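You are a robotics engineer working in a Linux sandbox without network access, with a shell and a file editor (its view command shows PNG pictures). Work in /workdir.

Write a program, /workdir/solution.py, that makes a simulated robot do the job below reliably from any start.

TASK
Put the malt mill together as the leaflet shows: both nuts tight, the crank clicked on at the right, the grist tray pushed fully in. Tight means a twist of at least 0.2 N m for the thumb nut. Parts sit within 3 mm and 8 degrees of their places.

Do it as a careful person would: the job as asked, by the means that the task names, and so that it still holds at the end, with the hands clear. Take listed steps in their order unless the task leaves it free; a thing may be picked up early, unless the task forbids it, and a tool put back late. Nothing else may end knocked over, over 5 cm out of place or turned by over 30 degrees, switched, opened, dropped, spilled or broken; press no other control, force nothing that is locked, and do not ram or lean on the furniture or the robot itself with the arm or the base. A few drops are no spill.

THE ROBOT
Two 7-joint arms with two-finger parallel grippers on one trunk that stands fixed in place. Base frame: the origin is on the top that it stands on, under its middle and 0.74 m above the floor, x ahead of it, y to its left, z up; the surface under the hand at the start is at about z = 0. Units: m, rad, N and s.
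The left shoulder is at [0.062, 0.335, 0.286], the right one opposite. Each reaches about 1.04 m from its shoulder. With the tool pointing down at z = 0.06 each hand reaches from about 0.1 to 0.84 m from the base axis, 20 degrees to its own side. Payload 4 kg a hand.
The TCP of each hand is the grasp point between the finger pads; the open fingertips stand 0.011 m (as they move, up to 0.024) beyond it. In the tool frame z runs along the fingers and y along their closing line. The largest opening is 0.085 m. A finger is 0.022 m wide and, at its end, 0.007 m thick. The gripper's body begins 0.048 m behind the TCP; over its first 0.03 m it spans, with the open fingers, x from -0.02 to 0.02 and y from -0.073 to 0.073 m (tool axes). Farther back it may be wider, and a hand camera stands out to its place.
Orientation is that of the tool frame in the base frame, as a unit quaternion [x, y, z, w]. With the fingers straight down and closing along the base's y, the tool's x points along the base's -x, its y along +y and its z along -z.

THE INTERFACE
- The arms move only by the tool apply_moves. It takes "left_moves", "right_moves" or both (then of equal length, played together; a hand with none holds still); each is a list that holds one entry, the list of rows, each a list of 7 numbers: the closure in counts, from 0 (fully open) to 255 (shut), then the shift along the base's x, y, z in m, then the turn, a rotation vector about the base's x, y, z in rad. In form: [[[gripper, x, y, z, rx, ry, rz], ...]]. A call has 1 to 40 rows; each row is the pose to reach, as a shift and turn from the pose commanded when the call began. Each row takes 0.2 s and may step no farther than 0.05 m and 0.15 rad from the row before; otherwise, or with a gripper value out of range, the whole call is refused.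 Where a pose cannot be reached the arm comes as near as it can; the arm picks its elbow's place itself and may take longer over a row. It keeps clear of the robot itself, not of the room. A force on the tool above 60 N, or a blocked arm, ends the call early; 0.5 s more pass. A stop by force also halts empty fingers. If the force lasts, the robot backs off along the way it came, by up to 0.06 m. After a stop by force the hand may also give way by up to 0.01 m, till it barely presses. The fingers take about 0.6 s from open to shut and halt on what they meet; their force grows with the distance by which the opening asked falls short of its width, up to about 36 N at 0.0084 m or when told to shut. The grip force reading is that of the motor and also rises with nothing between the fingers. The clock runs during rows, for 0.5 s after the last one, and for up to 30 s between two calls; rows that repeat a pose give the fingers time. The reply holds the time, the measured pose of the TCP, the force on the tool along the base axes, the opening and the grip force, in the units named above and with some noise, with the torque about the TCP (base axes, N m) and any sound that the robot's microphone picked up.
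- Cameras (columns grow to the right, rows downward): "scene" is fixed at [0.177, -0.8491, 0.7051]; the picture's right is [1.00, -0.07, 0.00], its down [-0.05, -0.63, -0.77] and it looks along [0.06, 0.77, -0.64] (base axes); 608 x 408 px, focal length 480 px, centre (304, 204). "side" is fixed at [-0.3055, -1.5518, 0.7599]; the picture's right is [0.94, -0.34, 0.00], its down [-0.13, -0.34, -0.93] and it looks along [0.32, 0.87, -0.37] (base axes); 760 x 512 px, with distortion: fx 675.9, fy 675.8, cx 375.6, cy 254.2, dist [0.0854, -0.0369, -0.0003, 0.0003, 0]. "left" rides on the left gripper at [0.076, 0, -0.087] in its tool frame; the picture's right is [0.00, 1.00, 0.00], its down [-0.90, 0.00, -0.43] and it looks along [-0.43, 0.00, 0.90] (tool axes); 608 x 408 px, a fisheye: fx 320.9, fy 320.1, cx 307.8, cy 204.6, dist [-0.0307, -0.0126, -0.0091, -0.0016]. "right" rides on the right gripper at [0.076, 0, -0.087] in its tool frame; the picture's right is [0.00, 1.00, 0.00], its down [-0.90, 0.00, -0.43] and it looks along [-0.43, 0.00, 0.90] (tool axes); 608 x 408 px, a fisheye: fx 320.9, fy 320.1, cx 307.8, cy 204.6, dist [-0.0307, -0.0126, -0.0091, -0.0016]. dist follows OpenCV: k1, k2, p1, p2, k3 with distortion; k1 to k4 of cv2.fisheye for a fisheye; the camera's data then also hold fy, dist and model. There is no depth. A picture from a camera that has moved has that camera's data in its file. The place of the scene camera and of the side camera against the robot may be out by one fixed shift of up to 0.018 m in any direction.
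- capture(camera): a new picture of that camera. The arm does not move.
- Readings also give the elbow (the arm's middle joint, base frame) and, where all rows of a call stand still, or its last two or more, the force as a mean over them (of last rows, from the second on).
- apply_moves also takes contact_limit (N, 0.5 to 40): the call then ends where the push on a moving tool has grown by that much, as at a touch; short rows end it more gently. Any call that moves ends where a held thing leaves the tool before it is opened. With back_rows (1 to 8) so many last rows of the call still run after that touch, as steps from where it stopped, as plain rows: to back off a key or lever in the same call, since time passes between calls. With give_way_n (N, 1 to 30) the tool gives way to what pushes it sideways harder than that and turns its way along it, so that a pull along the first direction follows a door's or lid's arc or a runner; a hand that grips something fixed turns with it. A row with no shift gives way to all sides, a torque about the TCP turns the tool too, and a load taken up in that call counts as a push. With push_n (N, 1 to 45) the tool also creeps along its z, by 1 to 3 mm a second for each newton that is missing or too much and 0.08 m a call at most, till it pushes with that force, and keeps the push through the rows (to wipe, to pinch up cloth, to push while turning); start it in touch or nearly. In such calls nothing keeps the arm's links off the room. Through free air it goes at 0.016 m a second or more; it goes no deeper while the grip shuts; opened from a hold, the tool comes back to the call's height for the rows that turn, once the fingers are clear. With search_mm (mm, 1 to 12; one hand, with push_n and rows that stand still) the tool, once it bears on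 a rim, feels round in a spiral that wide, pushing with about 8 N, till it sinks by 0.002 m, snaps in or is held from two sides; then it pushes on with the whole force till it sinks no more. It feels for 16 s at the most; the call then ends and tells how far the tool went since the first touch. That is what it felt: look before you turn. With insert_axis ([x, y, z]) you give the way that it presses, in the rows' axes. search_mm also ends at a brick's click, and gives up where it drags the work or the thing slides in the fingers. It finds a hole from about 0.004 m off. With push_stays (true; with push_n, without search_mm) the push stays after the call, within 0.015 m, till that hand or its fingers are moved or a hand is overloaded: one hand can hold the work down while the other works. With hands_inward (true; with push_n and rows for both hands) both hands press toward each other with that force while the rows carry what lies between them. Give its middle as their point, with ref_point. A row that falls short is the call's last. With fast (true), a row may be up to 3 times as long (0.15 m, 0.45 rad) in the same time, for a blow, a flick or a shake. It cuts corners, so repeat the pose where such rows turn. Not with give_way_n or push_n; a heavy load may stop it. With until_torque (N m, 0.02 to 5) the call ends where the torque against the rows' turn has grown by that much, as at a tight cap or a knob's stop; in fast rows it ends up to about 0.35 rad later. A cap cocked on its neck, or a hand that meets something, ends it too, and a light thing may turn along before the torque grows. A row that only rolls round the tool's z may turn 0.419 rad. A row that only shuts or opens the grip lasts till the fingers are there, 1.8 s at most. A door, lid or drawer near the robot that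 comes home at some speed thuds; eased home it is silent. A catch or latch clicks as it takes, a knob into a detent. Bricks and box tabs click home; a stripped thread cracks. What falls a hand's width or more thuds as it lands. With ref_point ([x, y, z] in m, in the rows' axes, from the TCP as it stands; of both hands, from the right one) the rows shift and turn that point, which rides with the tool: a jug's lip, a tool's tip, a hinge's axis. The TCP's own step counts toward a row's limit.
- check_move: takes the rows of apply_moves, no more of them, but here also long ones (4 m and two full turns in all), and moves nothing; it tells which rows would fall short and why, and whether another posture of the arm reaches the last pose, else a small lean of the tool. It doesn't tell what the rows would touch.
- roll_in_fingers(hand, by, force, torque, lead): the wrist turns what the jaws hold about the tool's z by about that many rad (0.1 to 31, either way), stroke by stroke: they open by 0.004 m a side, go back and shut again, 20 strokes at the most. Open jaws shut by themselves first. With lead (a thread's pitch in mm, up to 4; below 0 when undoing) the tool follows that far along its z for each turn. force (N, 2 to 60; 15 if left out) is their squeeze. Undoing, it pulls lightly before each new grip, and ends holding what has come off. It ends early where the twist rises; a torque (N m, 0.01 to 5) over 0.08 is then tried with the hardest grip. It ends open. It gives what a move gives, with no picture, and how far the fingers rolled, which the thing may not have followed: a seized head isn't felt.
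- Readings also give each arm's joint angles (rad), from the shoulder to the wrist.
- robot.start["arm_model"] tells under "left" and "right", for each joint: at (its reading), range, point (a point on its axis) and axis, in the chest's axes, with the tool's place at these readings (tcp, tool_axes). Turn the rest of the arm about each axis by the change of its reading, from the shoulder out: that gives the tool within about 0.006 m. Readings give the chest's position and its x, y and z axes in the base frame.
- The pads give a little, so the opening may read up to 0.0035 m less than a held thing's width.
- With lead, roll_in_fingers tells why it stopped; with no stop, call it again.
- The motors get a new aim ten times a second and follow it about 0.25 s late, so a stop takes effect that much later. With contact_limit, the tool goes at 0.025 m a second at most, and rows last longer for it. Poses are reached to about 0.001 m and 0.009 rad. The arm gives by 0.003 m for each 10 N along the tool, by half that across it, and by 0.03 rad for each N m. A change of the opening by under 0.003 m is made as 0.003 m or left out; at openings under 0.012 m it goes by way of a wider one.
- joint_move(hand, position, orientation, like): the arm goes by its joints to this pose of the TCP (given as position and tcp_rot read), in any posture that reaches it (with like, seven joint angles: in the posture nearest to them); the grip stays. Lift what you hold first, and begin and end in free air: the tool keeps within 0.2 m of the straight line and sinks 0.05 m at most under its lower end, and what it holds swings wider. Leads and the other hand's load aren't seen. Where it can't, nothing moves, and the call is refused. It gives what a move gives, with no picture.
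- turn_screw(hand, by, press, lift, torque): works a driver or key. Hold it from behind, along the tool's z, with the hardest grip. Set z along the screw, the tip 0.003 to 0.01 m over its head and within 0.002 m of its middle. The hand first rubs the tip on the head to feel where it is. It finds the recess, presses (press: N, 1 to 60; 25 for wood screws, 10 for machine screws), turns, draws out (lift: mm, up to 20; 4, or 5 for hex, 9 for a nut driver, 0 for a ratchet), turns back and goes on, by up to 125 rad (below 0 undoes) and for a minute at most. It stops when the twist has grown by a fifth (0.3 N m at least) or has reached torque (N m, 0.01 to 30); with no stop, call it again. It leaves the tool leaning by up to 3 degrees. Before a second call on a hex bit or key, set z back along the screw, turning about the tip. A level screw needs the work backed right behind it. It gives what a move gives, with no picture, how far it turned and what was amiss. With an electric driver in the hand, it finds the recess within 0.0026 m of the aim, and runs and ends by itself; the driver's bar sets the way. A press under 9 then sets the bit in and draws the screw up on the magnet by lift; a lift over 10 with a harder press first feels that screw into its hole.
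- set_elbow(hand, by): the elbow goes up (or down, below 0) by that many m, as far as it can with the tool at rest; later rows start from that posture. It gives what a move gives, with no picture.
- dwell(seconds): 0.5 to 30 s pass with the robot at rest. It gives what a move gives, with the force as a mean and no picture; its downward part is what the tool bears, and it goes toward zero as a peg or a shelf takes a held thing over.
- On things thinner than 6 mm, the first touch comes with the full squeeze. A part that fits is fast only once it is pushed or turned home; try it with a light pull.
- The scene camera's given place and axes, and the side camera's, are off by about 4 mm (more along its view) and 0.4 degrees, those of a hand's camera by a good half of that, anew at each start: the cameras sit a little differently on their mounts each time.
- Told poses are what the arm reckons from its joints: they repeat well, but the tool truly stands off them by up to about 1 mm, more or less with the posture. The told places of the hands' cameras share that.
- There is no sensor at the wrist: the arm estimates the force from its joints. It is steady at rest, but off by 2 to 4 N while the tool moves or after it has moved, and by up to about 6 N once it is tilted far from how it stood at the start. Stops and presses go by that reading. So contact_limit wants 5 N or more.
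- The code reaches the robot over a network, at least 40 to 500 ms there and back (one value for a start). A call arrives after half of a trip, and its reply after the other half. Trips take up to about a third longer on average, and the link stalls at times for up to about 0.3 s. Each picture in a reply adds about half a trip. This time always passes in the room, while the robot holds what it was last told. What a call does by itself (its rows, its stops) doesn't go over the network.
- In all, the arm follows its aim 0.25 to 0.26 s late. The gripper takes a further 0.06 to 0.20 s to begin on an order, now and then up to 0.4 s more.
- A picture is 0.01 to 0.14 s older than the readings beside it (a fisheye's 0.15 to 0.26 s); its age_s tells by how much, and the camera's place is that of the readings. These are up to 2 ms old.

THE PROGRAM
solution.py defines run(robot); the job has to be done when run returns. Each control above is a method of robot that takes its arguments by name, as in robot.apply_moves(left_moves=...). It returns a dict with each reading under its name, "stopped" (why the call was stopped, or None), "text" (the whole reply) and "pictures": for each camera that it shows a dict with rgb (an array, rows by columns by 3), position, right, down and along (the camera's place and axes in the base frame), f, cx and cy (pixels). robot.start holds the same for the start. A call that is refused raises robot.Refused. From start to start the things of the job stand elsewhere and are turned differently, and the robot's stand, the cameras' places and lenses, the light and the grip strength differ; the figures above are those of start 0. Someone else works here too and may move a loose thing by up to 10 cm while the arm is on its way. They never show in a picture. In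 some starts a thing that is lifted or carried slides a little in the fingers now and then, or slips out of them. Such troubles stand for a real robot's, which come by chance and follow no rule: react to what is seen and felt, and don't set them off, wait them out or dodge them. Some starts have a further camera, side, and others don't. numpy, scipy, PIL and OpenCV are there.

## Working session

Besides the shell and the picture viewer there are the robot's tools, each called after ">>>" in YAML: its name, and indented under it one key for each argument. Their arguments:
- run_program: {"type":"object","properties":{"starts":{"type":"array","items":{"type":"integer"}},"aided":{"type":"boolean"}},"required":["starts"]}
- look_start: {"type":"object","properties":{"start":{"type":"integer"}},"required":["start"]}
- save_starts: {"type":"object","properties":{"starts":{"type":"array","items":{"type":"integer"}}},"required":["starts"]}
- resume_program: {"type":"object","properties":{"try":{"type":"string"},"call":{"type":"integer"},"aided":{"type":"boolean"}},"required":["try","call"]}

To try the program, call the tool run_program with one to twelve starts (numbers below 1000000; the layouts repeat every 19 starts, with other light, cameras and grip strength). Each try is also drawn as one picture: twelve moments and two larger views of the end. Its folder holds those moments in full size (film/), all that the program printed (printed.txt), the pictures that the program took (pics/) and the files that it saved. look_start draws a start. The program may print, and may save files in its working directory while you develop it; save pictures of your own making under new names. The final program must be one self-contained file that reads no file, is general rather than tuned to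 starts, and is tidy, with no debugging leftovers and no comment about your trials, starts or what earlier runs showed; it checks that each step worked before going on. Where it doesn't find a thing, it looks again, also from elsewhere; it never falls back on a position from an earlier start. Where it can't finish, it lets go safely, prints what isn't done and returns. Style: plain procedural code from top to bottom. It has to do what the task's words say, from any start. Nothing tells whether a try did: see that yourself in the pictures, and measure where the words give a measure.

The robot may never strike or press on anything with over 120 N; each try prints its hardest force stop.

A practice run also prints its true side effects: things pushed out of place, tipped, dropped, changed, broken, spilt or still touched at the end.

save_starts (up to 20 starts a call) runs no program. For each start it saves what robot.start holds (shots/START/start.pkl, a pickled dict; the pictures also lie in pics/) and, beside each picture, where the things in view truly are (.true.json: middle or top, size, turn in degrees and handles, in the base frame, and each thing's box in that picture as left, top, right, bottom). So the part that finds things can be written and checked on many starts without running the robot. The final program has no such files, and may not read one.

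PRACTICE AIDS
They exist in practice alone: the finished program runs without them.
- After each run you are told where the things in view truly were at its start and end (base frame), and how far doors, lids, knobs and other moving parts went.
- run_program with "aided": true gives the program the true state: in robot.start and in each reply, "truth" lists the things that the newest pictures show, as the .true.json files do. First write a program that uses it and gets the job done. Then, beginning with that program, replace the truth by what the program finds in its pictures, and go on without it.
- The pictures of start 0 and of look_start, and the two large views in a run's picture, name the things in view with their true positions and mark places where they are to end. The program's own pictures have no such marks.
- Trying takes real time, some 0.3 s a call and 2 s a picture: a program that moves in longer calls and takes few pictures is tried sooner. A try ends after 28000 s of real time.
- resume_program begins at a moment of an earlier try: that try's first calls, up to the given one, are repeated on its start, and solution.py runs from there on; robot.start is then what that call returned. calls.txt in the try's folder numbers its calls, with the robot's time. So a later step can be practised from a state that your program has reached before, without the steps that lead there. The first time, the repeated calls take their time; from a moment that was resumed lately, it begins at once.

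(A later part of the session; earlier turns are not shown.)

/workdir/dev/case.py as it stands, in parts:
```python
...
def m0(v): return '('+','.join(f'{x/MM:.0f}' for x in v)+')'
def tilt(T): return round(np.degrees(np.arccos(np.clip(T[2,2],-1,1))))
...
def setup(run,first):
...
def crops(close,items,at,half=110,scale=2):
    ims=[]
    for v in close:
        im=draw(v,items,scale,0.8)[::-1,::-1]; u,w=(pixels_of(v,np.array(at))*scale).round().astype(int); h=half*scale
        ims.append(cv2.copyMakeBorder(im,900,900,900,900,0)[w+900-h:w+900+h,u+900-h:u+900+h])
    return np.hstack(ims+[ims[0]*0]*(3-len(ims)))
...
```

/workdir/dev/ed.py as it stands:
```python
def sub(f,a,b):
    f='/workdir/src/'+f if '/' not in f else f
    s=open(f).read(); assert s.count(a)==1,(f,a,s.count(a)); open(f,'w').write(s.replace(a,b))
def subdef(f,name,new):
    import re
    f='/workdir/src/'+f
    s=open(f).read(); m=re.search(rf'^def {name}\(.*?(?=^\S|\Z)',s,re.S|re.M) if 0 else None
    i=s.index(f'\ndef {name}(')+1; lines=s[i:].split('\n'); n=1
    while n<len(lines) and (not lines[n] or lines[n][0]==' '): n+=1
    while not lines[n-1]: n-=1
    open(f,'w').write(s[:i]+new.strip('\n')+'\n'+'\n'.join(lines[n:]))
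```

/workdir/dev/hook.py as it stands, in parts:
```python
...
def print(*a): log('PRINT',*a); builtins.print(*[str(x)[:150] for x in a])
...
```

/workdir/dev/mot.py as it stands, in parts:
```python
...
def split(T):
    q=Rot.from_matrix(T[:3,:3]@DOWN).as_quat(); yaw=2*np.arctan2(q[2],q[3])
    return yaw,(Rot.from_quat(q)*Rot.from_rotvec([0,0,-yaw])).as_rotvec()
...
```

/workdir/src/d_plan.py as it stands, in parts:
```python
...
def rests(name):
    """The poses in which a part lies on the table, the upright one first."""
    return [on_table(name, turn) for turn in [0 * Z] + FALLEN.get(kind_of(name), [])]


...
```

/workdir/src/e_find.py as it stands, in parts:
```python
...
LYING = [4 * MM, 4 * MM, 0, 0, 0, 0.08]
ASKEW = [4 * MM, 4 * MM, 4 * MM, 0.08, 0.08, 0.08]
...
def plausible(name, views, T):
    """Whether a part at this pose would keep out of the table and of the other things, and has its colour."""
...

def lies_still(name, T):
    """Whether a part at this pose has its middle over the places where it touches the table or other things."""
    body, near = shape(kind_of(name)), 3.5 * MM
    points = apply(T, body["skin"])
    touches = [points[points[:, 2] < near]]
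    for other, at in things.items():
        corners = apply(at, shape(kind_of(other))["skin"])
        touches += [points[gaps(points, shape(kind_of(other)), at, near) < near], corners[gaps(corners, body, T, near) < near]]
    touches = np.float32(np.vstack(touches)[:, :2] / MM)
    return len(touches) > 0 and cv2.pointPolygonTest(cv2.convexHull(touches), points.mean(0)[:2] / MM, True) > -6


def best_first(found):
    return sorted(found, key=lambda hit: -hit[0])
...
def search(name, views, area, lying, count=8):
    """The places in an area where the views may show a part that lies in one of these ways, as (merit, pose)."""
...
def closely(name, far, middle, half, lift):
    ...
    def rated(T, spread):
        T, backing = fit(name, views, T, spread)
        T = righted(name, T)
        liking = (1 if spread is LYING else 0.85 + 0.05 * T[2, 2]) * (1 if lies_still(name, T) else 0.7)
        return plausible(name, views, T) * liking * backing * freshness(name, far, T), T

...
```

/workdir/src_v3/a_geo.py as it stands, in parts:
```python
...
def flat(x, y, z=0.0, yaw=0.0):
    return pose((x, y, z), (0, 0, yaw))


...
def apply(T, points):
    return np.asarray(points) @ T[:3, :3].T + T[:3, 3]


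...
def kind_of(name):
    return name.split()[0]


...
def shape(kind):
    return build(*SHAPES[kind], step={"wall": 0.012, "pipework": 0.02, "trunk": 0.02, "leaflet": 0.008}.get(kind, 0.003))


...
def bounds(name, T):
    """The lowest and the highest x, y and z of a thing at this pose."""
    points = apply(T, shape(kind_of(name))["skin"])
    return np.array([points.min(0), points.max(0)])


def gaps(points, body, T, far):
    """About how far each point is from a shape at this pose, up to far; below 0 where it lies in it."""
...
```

```bash
cd /workdir; cat dev/case.py; sed -n 195,204p runs/029_start136/log.txt | cut -c1-220; sed -n 76,84p runs/029_start137/log.txt | cut -c1-220
```

```text
# offline replay of closely() cases.  usage: case.py run [first close view id ...]
exec(open('/workdir/dev/load.py').read())
import sys,warnings,os
def m0(v): return '('+','.join(f'{x/MM:.0f}' for x in v)+')'
def tilt(T): return round(np.degrees(np.arccos(np.clip(T[2,2],-1,1))))
def middle_of(name,T): b=shape(kind_of(name)); return apply(T,(b['low']+b['high'])/2)
RUNS={}
def load(run):
    if run not in RUNS: RUNS.clear(); RUNS[run]=pickle.load(open(f'/workdir/runs/{run}/views.pkl','rb'))
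    return RUNS[run]
def view(run,i):
    v=dict(load(run)[0][i]); v['rgb']=cv2.imdecode(v['rgb'],1); return unpack([v])[0]
def restore(v): things.clear(); things.update(v['things']); state['mount']=v['mount']; state['laid out']=next(iter(RUNS.values()))[0][12]['things']
def far_views(run,ids):
    first=[view(run,i) for i in range(6)]; out=[]
    for i in ids:
        v=view(run,i); b=min(first,key=lambda w:np.abs(w['tool']-v['tool']).sum())
        if np.abs(b['tool']-v['tool']).max()<0.02: note_changes(v,b)
        out.append(v)
    return out
def setup(run,first):
    global look_round
    c=next(c for c in load(run)[2] if c['close'][:1]==[first])
    close=[view(run,i) for i in c['close']]; restore(close[0]); far=far_views(run,c['far'])
    if c['name'] in state['laid out']:
        first=box(*((bounds(c['name'],state['laid out'][c['name']])/MM+[[-5],[5]]).T.ravel()))
        for v in far: cv2.fillConvexPoly(v['fresh'],cv2.convexHull(pixels_of(v,first).round().astype(np.int32)),1)
    look_round=lambda *a:close
    return c,close,far
def crops(close,items,at,half=110,scale=2):
    ims=[]
    for v in close:
        im=draw(v,items,scale,0.8)[::-1,::-1]; u,w=(pixels_of(v,np.array(at))*scale).round().astype(int); h=half*scale
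        ims.append(cv2.copyMakeBorder(im,900,900,900,900,0)[w+900-h:w+900+h,u+900-h:u+900+h])
    return np.hstack(ims+[ims[0]*0]*(3-len(ims)))
if __name__=='__main__':
    ims=[]
    for a in sys.argv[1:]:
        if '_' in a: run=a; continue
        c,close,far=setup(run,int(a)); name=c['name']; t0=time.time(); m,T=closely(name,far,*c['place'])
        print(run,a,name,m0(c['place'][0]),'->',round(m,2),T is not None and (m0(middle_of(name,T)),tilt(T)),'truth',[(m0(t[0]),t[2]) for t in c['truth'][-2:]],f'{time.time()-t0:.0f}s',flush=True)
        ims.append(crops(close,[(name,T)] if T is not None else [],c['place'][0]))
    cv2.imwrite('/workdir/pics/v.png',np.vstack(ims))
  bring t914.3 left
DROP nut 2 way row 5/14 from (443,170,120)
PRINT nut 2: it slipped out of the fingers
  free_hand t918.4
  find_again t921.4 nut 2
    suspects [87, 88, 89, 90, 91, 92] ['(398,157,7)', '(436,88,12)', '(451,-225,13)', '(397,70,90)']
    closely [93, 94, 95] (398,157,7) 0.46 ('(398,157,7)', 0) cpu 5
    truth [([0.398, 0.157, 0.007], 96.0, 180), ([0.376, 0.11, 0.123], 26.0, 0)]
FINDER WRONG (398,157,7) 180
    closely [96, 97, 98] (398,157,7) 0.49 ('(398,157,7)', 180) cpu 5
  free_hand t373.2
  find_again t376.1 cap 1
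    suspects [40, 41, 42, 43, 44, 45] ['(256,-75,9)', '(398,69,90)']
    closely [46, 47, 48] (256,-75,9) 0.13 ('(249,-65,26)', 16) cpu 6
    closely [49, 50, 51] (398,69,90) 0.09 ('(358,66,6)', 0) cpu 19
    truth [([0.558, 0.366, 0.006], -8.0, 0), ([0.373, 0.09, 0.035], -166.0, 90)]
    it was not found
FINDER MISSED (373,90,35) 90
    closely [52, 53, 54] (373,90,35) 0.36 ('(389,79,32)', 73) cpu 6
```

```bash
cd /workdir; cat > dev/c8.py <<'E'
exec(open('/workdir/dev/case.py').read().split("if __name__")[0])
run=sys.argv[1]; c,close,far=setup(run,int(sys.argv[2])); name=c['name']; ims=[]
for rest in rests(name):
    T=flat(*c['truth'][0][0][:2])@rest
    U,b=fit(name,close,T,LYING,4); A,b2=fit(name,close,U,ASKEW)
    print(tilt(T),'lying',round(b,2),m0(U[:3,3]),'askew',round(b2,2),np.round(bounds(name,A)[:,2]/MM,1),tilt(A),plausible(name,close,A),lies_still(name,A),[round(fit(name,[v],U,[1e-5,0,0,0,0,0])[1],2) for v in close])
    if tilt(T)!=90: ims.append(crops(close,[(name,U)],c['place'][0],40,5))
cv2.imwrite('/workdir/pics/v.png',np.vstack(ims))
E
python3 dev/c8.py 029_start136 93; python3 dev/c8.py 029_start136 96
```

```text
0 lying 0.47 (398,157,0) askew 0.61 [-3.5 11.1] 2 False True [0.42, 0.53, 0.49]
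90 lying 0.21 (391,158,12) askew 0.23 [-4.7 22. ] 105 False True [0.14, 0.2, 0.25]
180 lying 0.48 (398,157,14) askew 0.49 [-0.8 14.3] 177 True True [0.42, 0.46, 0.56]
0 lying 0.48 (398,157,0) askew 0.56 [-3.1 12.7] 5 False True [0.48, 0.54, 0.42]
90 lying 0.21 (388,156,12) askew 0.31 [-5.6 19.9] 87 False True [0.16, 0.35, 0.17]
180 lying 0.5 (398,157,14) askew 0.5 [-0.2 14.5] 178 True True [0.5, 0.47, 0.55]
```

View /workdir/pics/v.png

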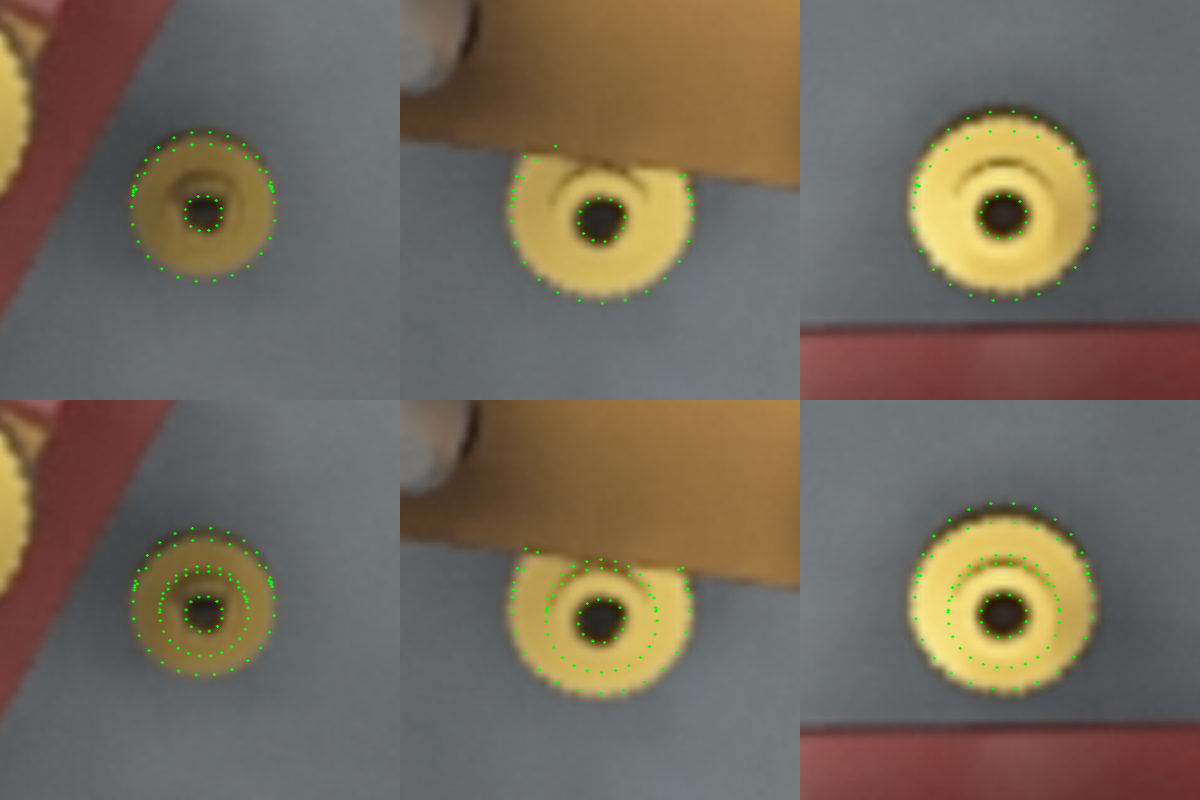

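```bash
cd /workdir; cp -r src src_v4; ls runs | grep -E "^02[5-9]" | tr '\n' ' '; R=$(for d in runs/02[6-9]*; do [ -f $d/views.pkl ] && basename $d; done | tr '\n' ' '); export OMP_NUM_THREADS=1 OPENBLAS_NUM_THREADS=1; (ONLY=1 timeout 560 python3 dev/cases.py 0 2 $R > /tmp/a0.txt 2>&1 & ONLY=1 timeout 560 python3 dev/cases.py 1 2 $R > /tmp/a1.txt 2>&1; wait); cat /tmp/a0.txt /tmp/a1.txt | sort > /tmp/old.txt; wc -l /tmp/old.txt; grep -v " ok" /tmp/old.txt
```

```text
025_start102 025_start103 025_start108 025_start110 025_start112 025_start113 025_start114 025_start115 025_start116 025_start117 025_start118 025_start119 026_start110 026_start118 027_start120 027_start121 027_start122 027_start123 027_start124 027_start125 027_start126 027_start127 027_start128 027_start129 027_start130 027_start131 028_start122 029_start132 029_start133 029_start134 029_start135 029_start136 029_start137 86 /tmp/old.txt
start118 121 cap 1 mill 0.01 WRONG (327,121,229) 61 truth (424,75,35) 112
start118 124 cap 1  0.38 WRONG (431,81,33) 76 truth (424,75,35) 112
start137 49 cap 1 mill 0.09 WRONG (358,66,6) 0 truth (373,90,35) 90
start137 52 cap 1  0.36 WRONG (389,79,32) 73 truth (373,90,35) 90
start137 68 cap 2 mill 0.01 WRONG (467,137,233) 59 truth (373,90,35) 90
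```

```bash
cd /workdir; cat > /tmp/e.py <<'E'
exec(open('/workdir/dev/ed.py').read())
subdef('e_find.py','lies_still','''
def lies_still(name, T):
    """Whether a part at this pose has its middle over the places where it touches the table or other things."""
    body, near = shape(kind_of(name)), 3.5 * MM
    points = apply(T, body["skin"])
    touches = [points[points[:, 2] < 2 * MM]]
    for other, at in things.items():
        corners = apply(at, shape(kind_of(other))["skin"])
        touches += [points[gaps(points, shape(kind_of(other)), at, near) < near], corners[gaps(corners, body, T, near) < near]]
    touches = np.float32(np.vstack(touches)[:, :2] / MM)
    return (len(touches) > 0 and points[:, 2].min() > -2 * MM
            and cv2.pointPolygonTest(cv2.convexHull(touches), points.mean(0)[:2] / MM, True) > -6)
''')
sub('e_find.py','''        liking = (1 if spread is LYING else 0.85 + 0.05 * T[2, 2]) * (1 if lies_still(name, T) else 0.7)
''','''        liking, free = (1, fit(name, views, T, ASKEW)[0]) if spread is LYING else (0.85 + 0.05 * T[2, 2], T)
        liking *= 1 if lies_still(name, free) else 0.7
''')
E
python3 /tmp/e.py; R=$(for d in runs/02[6-9]*; do [ -f $d/views.pkl ] && basename $d; done | tr '\n' ' '); export OMP_NUM_THREADS=1 OPENBLAS_NUM_THREADS=1; (ONLY=1 timeout 570 python3 dev/cases.py 0 2 $R > /tmp/a0.txt 2>&1 & ONLY=1 timeout 570 python3 dev/cases.py 1 2 $R > /tmp/a1.txt 2>&1; wait); cat /tmp/a0.txt /tmp/a1.txt | sort > /tmp/new.txt; wc -l /tmp/new.txt; diff /tmp/old.txt /tmp/new.txt; grep nut /tmp/new.txt
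```

```text
86 /tmp/new.txt
81c81
< start137 49 cap 1 mill 0.09 WRONG (358,66,6) 0 truth (373,90,35) 90
---
> start137 49 cap 1 mill 0.06 WRONG (358,66,6) 0 truth (373,90,35) 90
start110 103 nut 2  0.62 ok
start110 113 nut 2  0.68 ok
start110 90 nut 1  0.77 ok
start118 147 nut 1  0.53 ok
start118 166 nut 2  0.66 ok
start132 71 nut 1  0.69 ok
start132 84 nut 2  0.70 ok
start133 77 nut 1  0.69 ok
start133 90 nut 2  0.54 ok
start136 80 nut 1  0.70 ok
start136 93 nut 2  0.46 ok
start136 96 nut 2  0.49 ok
```

```bash
cd /workdir; python3 dev/case.py 029_start136 93 96 80 029_start133 77 90 029_start132 71 84 026_start110 90 103 113 026_start118 147 166 | cut -c1-170
```

```text
029_start136 93 nut 2 (398,157,7) -> 0.46 ('(398,157,7)', 180) truth [('(398,157,7)', 180), ('(376,110,123)', 0)] 4s
029_start136 96 nut 2 (398,157,7) -> 0.49 ('(398,157,7)', 180) truth [('(398,157,7)', 180), ('(376,110,123)', 0)] 3s
029_start136 80 nut 1 (396,259,7) -> 0.7 ('(396,259,7)', 0) truth [('(454,288,7)', 0), ('(396,259,7)', 0)] 3s
029_start133 77 nut 1 (270,90,7) -> 0.69 ('(270,91,7)', 0) truth [('(270,90,7)', 0), ('(381,106,7)', 0)] 3s
029_start133 90 nut 2 (381,109,7) -> 0.54 ('(382,111,7)', 180) truth [('(376,10,123)', 0), ('(382,110,7)', 180)] 3s
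029_start132 71 nut 1 (230,-35,7) -> 0.69 ('(230,-35,7)', 0) truth [('(229,-35,7)', 0), ('(201,61,7)', 0)] 4s
029_start132 84 nut 2 (202,64,7) -> 0.7 ('(202,63,7)', 0) truth [('(326,-40,123)', 0), ('(201,63,7)', 0)] 3s
026_start110 90 nut 1 (400,171,7) -> 0.77 ('(400,171,7)', 0) truth [('(399,171,7)', 0), ('(123,141,7)', 0)] 3s
026_start110 103 nut 2 (181,130,7) -> 0.62 ('(180,130,7)', 0) truth [('(376,110,123)', 0), ('(181,131,7)', 0)] 3s
026_start110 113 nut 2 (187,131,7) -> 0.68 ('(186,130,7)', 0) truth [('(376,110,123)', 0), ('(187,131,7)', 0)] 3s
026_start118 147 nut 1 (237,241,7) -> 0.53 ('(237,241,7)', 180) truth [('(236,240,7)', 180), ('(157,159,7)', 0)] 3s
026_start118 166 nut 2 (333,51,7) -> 0.66 ('(334,51,7)', 0) truth [('(376,110,123)', 0), ('(333,50,7)', 0)] 4s
```

```bash
cd /workdir; for d in runs/02[0-8]*; do [ -f $d/log.txt ] || continue; grep -q DROP $d/log.txt && continue; python3 - $d <<'E'
import sys,re
L=open(sys.argv[1]+'/log.txt').read().split('\n'); F=None
for i,l in enumerate(L):
    m=re.match(r'\s+0\.\d+ \((.*?)\) \(',l)
    if m: F=[float(x) for x in m.group(1).split(',')]
    if 'slipped' in l and F:
        p=[x for x in L[max(0,i-4):i] if ' p(' in x]
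        q=p and [float(x) for x in re.search(r' p\((.*?)\)',p[-1]).group(1).split(',')]
        t=[x for x in L[i:i+40] if 'closely' in x or 'truth' in x][:1]
        m=t and re.search(r"\('\((.*?)\)', (\d+)\)",t[0])
        r=m and [float(x) for x in m.group(1).split(',')]
        print(sys.argv[1][5:],l.split(':')[0][6:],'tool',q and [round(a-b) for a,b in zip(q,F)],'found',r and [round(a-b) for a,b in zip(r,F)],m and m.group(2))
E
done
```

```text
020_start40 crank tool [60, -133, 109] found [] []
020_start40 crank tool [60, -133, 139] found [] []
022_start40 cap 1 tool [-114, -7, 81] found [-128, -19, 6] 0
022_start40 guard tool [38, 100, 256] found [36, 138, 14] 0
022_start40 crank tool [17, -180, 120] found [-12, -182, 11] 0
027_start121 nut 2 tool [-8, 111, 121] found [2, 94, 12] 87
027_start122 cap 2 tool [-33, -130, 51] found [-33, -131, 5] 0
027_start122 tray tool [-3, 189, 75] found None None
027_start123 cap 2 tool [-62, 3, 162] found [-61, 21, 6] 0
027_start123 crank tool [-32, -209, 59] found [-62, -190, 11] 0
027_start123 crank tool [-38, -212, 59] found [-61, -186, 11] 0
027_start123 tray tool [-189, -282, 72] found [-216, -324, 20] 0
027_start124 plate tool [-132, -130, 99] found [-141, -131, 28] 28
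027_start126 cap 1 tool [-130, 20, 61] found [-114, 25, 6] 0
027_start126 tray tool [0, -357, 68] found [-47, -352, 20] 0
027_start127 nut 1 tool [15, 97, 166] found [18, 150, 4] 1
027_start131 nut 1 tool [-5, 159, 57] found [-5, 161, 7] 0
```

```bash
cd /workdir; grep -n -B14 -m1 "no clear way" runs/029_start132/log.txt | cut -c1-200; echo; grep -n -B22 -m1 "no clear way" runs/029_start134/log.txt | cut -c1-200; grep -c "no clear way" runs/029_start13*/log.txt
```

```text
244-    fit crank v[127] b0.55 d(-0.1,-0.9,0.0) r(0.0,0.0,0.1) at(290.6,-225.8,10.9)
245-    apply t1389.7 r p(343.8,-177.5,32.1) F[-0.6, 1.2, -0.6] w39.2 q[-0.   0.7 -0.2  2.1 -0.4  0.6 -1.1] {} 
246-    width 0.0216 grip 35.2
247-  bring t1392.7 right
248-    fit crank v[128] b0.50 d(0.4,-0.2,-0.4) r(-0.4,-0.1,-0.3) at(347.1,-165.5,91.8)
249-    fit frame v[128] b0.68 d(0.1,-1.2,-0.2) r(0.0,0.0,0.1) at(347.4,-80.5,-0.2)
250-    apply t1409.3 r p(278.6,-168.0,99.6) F[-0.6, -2.1, -0.6] w21.6 q[ 0.7  0.6 -0.6  2.3  0.9  1.  -0.6] {} touch
251-    apply t1411.3 r p(278.0,-166.6,99.3) F[1.4, -3.7, -1.5] w21.6 q[ 0.8  0.6 -0.6  2.3  0.9  1.  -0.6] {} touch
252-    apply t1413.4 r p(278.4,-163.3,98.3) F[2.4, -1.5, -2.3] w21.6 q[ 0.8  0.6 -0.6  2.2  0.9  1.1 -0.6] {} touch
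253-    apply t1415.7 r p(278.6,-160.8,97.7) F[2.0, -2.0, -1.7] w21.6 q[ 0.8  0.7 -0.6  2.2  0.9  1.2 -0.6] {} touch
254-PRINT crank: it does not click
255-  free_hand t1415.7
256-  set_down t1415.7 right
257-  bring t1415.7 right
258:PRINT crank: the right hand has no clear way

108-    fit frame v[63] b0.55 d(0.7,-0.0,0.0) r(0.0,0.0,0.1) at(397.6,69.3,0.0)
109-    fit cap 1 v[64] b0.25 d(-0.9,0.4,-1.5) r(-0.3,-1.9,-1.0) at(398.3,30.1,141.6)
110-    fit frame v[64] b0.53 d(0.6,0.1,0.2) r(0.0,0.0,0.2) at(397.4,69.4,0.2)
111-    apply t623.8 l p(366.5,29.3,164.1) F[2.6, 0.0, 1.1] w18.0 q[ 0.6  0.4 -0.7  2.1  1.2  0.8  1.1] {} touch
112-    apply t634.9 l p(368.0,29.7,164.2) F[-3.2, 0.8, 0.2] w18.0 q[ 0.6  0.4 -0.7  2.1  1.1  0.8  1.1] {'the left tool went since the first touch': [0.0013, 0.0003, 0.0001]} stopped in row 2 (left h
113-       ['the left tool went since the first touch: [0.0013, 0.0003, 0.0001]', 'stopped in row 2 (left hand): it sank and bears again, or is held from two sides; the commanded pose is now the measu
114-  bring t635.9 left
115-    fit cap 1 v[65] b0.32 d(0.5,0.4,-0.4) r(-0.4,0.5,-0.2) at(398.2,29.9,140.5)
116-    fit frame v[65] b0.53 d(0.8,0.0,-0.1) r(0.0,0.0,0.1) at(397.7,69.4,-0.1)
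117-    apply t642.4 l p(365.8,28.8,164.2) F[0.3, 0.0, 0.5] w18.0 q[ 0.6  0.4 -0.6  2.1  1.2  0.8  1.1] {} touch
118-    apply t650.2 l p(367.4,27.3,163.1) F[-1.0, 0.4, 0.1] w18.0 q[ 0.6  0.4 -0.7  2.1  1.1  0.8  1.1] {'the left tool went since the first touch': [0.0015, -0.0023, -0.001]} stopped in row 2 (left 
119-       ['the left tool went since the first touch: [0.0015, -0.0023, -0.001]', 'stopped in row 2 (left hand): it sank and bears again, or is held from two sides; the commanded pose is now the meas
120-  bring t651.4 left
121-    fit cap 1 v[66] b0.31 d(1.0,0.1,-0.4) r(-0.1,1.1,-0.2) at(396.5,28.5,140.7)
122-    fit frame v[66] b0.54 d(0.7,-0.2,-0.2) r(0.0,0.0,0.1) at(397.6,69.2,-0.2)
123-    apply t657.6 l p(366.3,30.2,163.2) F[-2.9, 1.1, 2.2] w18.0 q[ 0.6  0.4 -0.6  2.1  1.2  0.8  1. ] {} touch
124-    apply t666.1 l p(364.3,29.4,163.4) F[-3.8, 0.4, 0.5] w18.0 q[ 0.7  0.4 -0.6  2.1  1.2  0.8  1. ] {'the left tool went since the first touch': [-0.0022, -0.0005, 0.0002]} stopped in row 2 (left
125-       ['the left tool went since the first touch: [-0.0022, -0.0005, 0.0002]', 'stopped in row 2 (left hand): it sank and bears again, or is held from two sides; the commanded pose is now the mea
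126-PRINT cap 1: it does not go in
127-  free_hand t667.1
128-  set_down t667.1 left
129-  bring t667.1 left
130:PRINT cap 1: the left hand has no clear way
runs/029_start132/log.txt:8
runs/029_start133/log.txt:0
runs/029_start134/log.txt:2
runs/029_start135/log.txt:0
runs/029_start136/log.txt:0
runs/029_start137/log.txt:0
```

```bash
cd /workdir; cat dev/p4.py; grep -c "does not click" runs/0[12]*/log.txt | grep -v ":0"; grep -B6 -m2 "no hand" runs/029_start135/log.txt | cut -c1-160;  grep -B5 -m1 "no hand" runs/029_start133/log.txt | cut -c1-160
```

```text
# why no plan at a logged take: p4.py run name [index]
exec(open('/workdir/dev/p1.py').read().split("if __name__")[0])
from collections import Counter
def snap(run,name,k=-1):
    global NAME
    V,S,C=pickle.load(open(f'/workdir/runs/{run}/views.pkl','rb')); NAME=name
    cs=[c for c in C if c['name']==name and c['close']]; c=max(cs,key=lambda c:c['result'][0]) if k<0 else cs[k]
    things.clear(); things.update(V[c['close'][0]]['things']); things[name]=c['result'][1]; state.update(readings=rd,load=None,busy='right')
    return V,c
def why(name):
    T=things[name]; C=Counter(); good=[]
    print(name,tilt(T),m0(bounds(name,T).mean(0)),'rel',m0(bounds(name,T).mean(0)-things['frame'][:3,3]))
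    for way in grasps(kind_of(name)):
        if -(T[2,:3]@way['tool'][:3,2])<=0.5: continue
        w=off_table(way,T); k=round(way['width']/MM)
        if w is None: C[k,'table']+=1; continue
        take=T@w['tool']; poses=[backed(take,by) for by in (0,.02,.05,.09)]; b=hand_shape(w['open'])
        if not all(gap(b,at,shape(kind_of(name)),T,0.01)>0.8*MM for at in poses): C[k,'self']+=1; continue
        g=min([(gap(b,at,shape(kind_of(o)),U,0.01),o) for at in poses for o,U in things.items() if o!=name]+[(apply(at,b['skin'])[:,2].min(),'table') for at in poses])
        if g[0]<0.8*MM: C[k,g[1]]+=1; continue
        if all(strain(h,take)+strain(h,poses[-1])==np.inf for h in SIDE): C[k,'reach']+=1; continue
        good.append(w)
    print('  ',dict(C),'good',len(good),Counter((round(w['width']/MM),round((180-tilt(T@w['tool']))/15)*15) for w in good))
if __name__=='__main__':
    snap(sys.argv[1],sys.argv[2],*map(int,sys.argv[3:])); why(sys.argv[2])
runs/021_start39/log.txt:1
runs/021_start48/log.txt:1
runs/021_start52/log.txt:1
runs/021_start53/log.txt:1
runs/021_start54/log.txt:1
runs/021_start56/log.txt:1
runs/021_start58/log.txt:1
runs/026_start110/log.txt:3
runs/029_start132/log.txt:1
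  take t319.0 plate
  choose plate of 2 cpu 0.4 checks 0 None
  choose plate of 224 cpu 2.0 checks 0 None
  choose plate of 96 cpu 0.9 checks 0 None
  choose plate of 224 cpu 1.9 checks 0 None
  choose plate of 224 cpu 1.9 checks 0 None
PRINT plate: no hand can take it
--
  take t509.2 cap 1
  choose cap 1 of 8 cpu 0.3 checks 0 None
  choose cap 1 of 160 cpu 0.3 checks 0 None
  choose cap 1 of 96 cpu 0.2 checks 0 None
  choose cap 1 of 160 cpu 0.2 checks 0 None
  choose cap 1 of 160 cpu 0.2 checks 0 None
PRINT cap 1: no hand can take it
  choose hopper of 2 cpu 0.1 checks 0 None
  choose hopper of 224 cpu 0.4 checks 0 None
  choose hopper of 192 cpu 0.3 checks 0 None
  choose hopper of 224 cpu 0.3 checks 0 None
  choose hopper of 224 cpu 0.3 checks 0 None
PRINT hopper: no hand can take it
```

```bash
cd /workdir; python3 dev/p4.py 029_start135 "cap 1"; python3 dev/p4.py 029_start135 plate; python3 dev/p4.py 029_start133 hopper; grep -B12 -m1 "does not click" runs/026_start110/log.txt | cut -c1-170;  grep -B8 -m1 "does not click" runs/021_start39/log.txt | cut -c1-170; grep -A12 "bring.*" runs/027_start120/log.txt | grep -B7 -A2 snap | cut -c1-200 | head -20
```

```text
cap 1 86 (359,17,12) rel (-38,-3,12)
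   {(62, 'table'): 8, (62, 'frame'): 52, (62, 'roller'): 24, (62, 'trunk'): 4, (12, 'table'): 24, (12, 'roller'): 69, (12, 'frame'): 143, (12, 'trunk'): 28} good 0 Counter()
plate 90 (340,-75,3) rel (-57,-95,3)
   {(40, 'table'): 16, (40, 'frame'): 120, (40, 'roller'): 16, (40, 'wall'): 22, (40, 'leaflet'): 2, (71, 'table'): 8, (71, 'crank'): 44, (71, 'frame'): 30, (71, 'roller'): 2, (71, 'leaflet'): 4} good 0 Counter()
hopper 112 (502,12,45) rel (105,41,45)
   {(2, 'self'): 514, (2, 'table'): 8, (2, 'wall'): 6, (5, 'self'): 352} good 0 Counter()
  choose crank of 6 cpu 0.5 checks 2 ('right', 'lean', 0, 0, 'to', '(397.6,14.5,91.5)', 0)
  pick t2507.3 crank right cost 0.0 w21
    fit crank v[226] b0.48 d(0.0,-0.3,0.0) r(0.0,0.0,-0.0) at(327.2,-82.6,10.9)
    apply t2523.2 r p(390.5,-120.1,29.6) F[0.7, 0.4, -1.1] w38.9 q[ 0.   0.8 -0.8  2.   1.   0.7  0.2] {} 
    width 0.0218 grip 31.1
  bring t2526.5 right
    fit crank v[227] b0.49 d(0.2,0.1,1.7) r(-0.6,-0.4,0.4) at(397.2,-17.9,89.3)
    fit frame v[227] b0.50 d(-0.9,-0.9,-0.1) r(0.0,0.0,0.1) at(396.8,68.6,-0.1)
    apply t2537.1 r p(457.4,-21.3,110.6) F[0.7, -9.8, -1.0] w21.8 q[ 0.1  0.9 -0.9  1.5  0.8  1.1  0.3] {} 
    apply t2539.9 r p(459.5,-2.7,107.5) F[-2.3, -4.3, -0.8] w24.8 q[ 0.2  0.9 -0.9  1.5  0.7  1.2  0.3] {} touch
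    apply t2542.2 r p(459.7,-0.2,107.3) F[-2.3, -3.3, -0.8] w24.4 q[ 0.2  0.9 -0.9  1.4  0.7  1.2  0.4] {} touch
    apply t2545.8 r p(460.0,1.7,107.9) F[-1.5, -2.8, -2.2] w24.1 q[ 0.3  1.  -0.8  1.3  0.7  1.3  0.4] {} stopped in row 11 (right hand): the arm was blocked; the command
PRINT crank: it does not click
    width 0.0218 grip 45.1
  bring t386.6 left
    fit crank v[43] b0.41 d(0.1,0.2,-0.4) r(-0.6,1.1,0.4) at(396.4,-15.9,90.9)
    fit frame v[43] b0.59 d(-0.1,-0.1,0.1) r(0.0,0.0,-0.2) at(396.7,71.0,0.1)
    apply t396.2 l p(456.9,-20.0,110.2) F[1.5, -1.6, -2.2] w21.8 q[ 0.4  0.8 -0.6  1.5  0.6  1.   0.4] {} touch
    apply t397.9 l p(457.4,-17.6,112.0) F[0.5, -0.8, -1.2] w21.8 q[ 0.3  0.8 -0.7  1.5  0.6  1.   0.4] {} touch
    apply t399.9 l p(459.1,-12.3,116.7) F[1.7, 0.0, -1.8] w21.8 q[ 0.3  0.8 -0.7  1.6  0.5  0.9  0.4] {} touch
    apply t402.7 l p(464.1,4.9,123.0) F[9.2, -30.3, -2.7] w25.7 q[ 0.2  0.7 -0.7  1.7  0.5  0.8  0.4] {} 
  stuck crank it does not click
  pick t661.4 crank left cost 0.2 w21
    fit crank v[41] b0.55 d(-2.0,-1.7,0.0) r(0.0,0.0,-0.4) at(209.2,-201.8,10.9)
--
  bring t679.6 left
    fit crank v[42] b0.40 d(-1.4,0.0,-0.6) r(-0.7,-0.4,0.2) at(397.0,-66.9,92.5)
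    fit frame v[42] b0.55 d(-0.4,-0.5,-0.2) r(0.0,0.0,-0.0) at(396.0,18.2,-0.2)
    apply t689.1 l p(454.7,-80.0,122.7) F[0.5, -3.5, 1.5] w21.6 q[ 0.6  0.8 -0.4  1.3  0.3  1.1  0.6] {} touch
    apply t690.9 l p(455.0,-78.4,123.5) F[1.5, -4.6, 2.0] w21.6 q[ 0.6  0.8 -0.4  1.3  0.3  1.   0.6] {'heard': 'snap'} touch
  release t690.9 left
persist t693.9 let_hang crank
```

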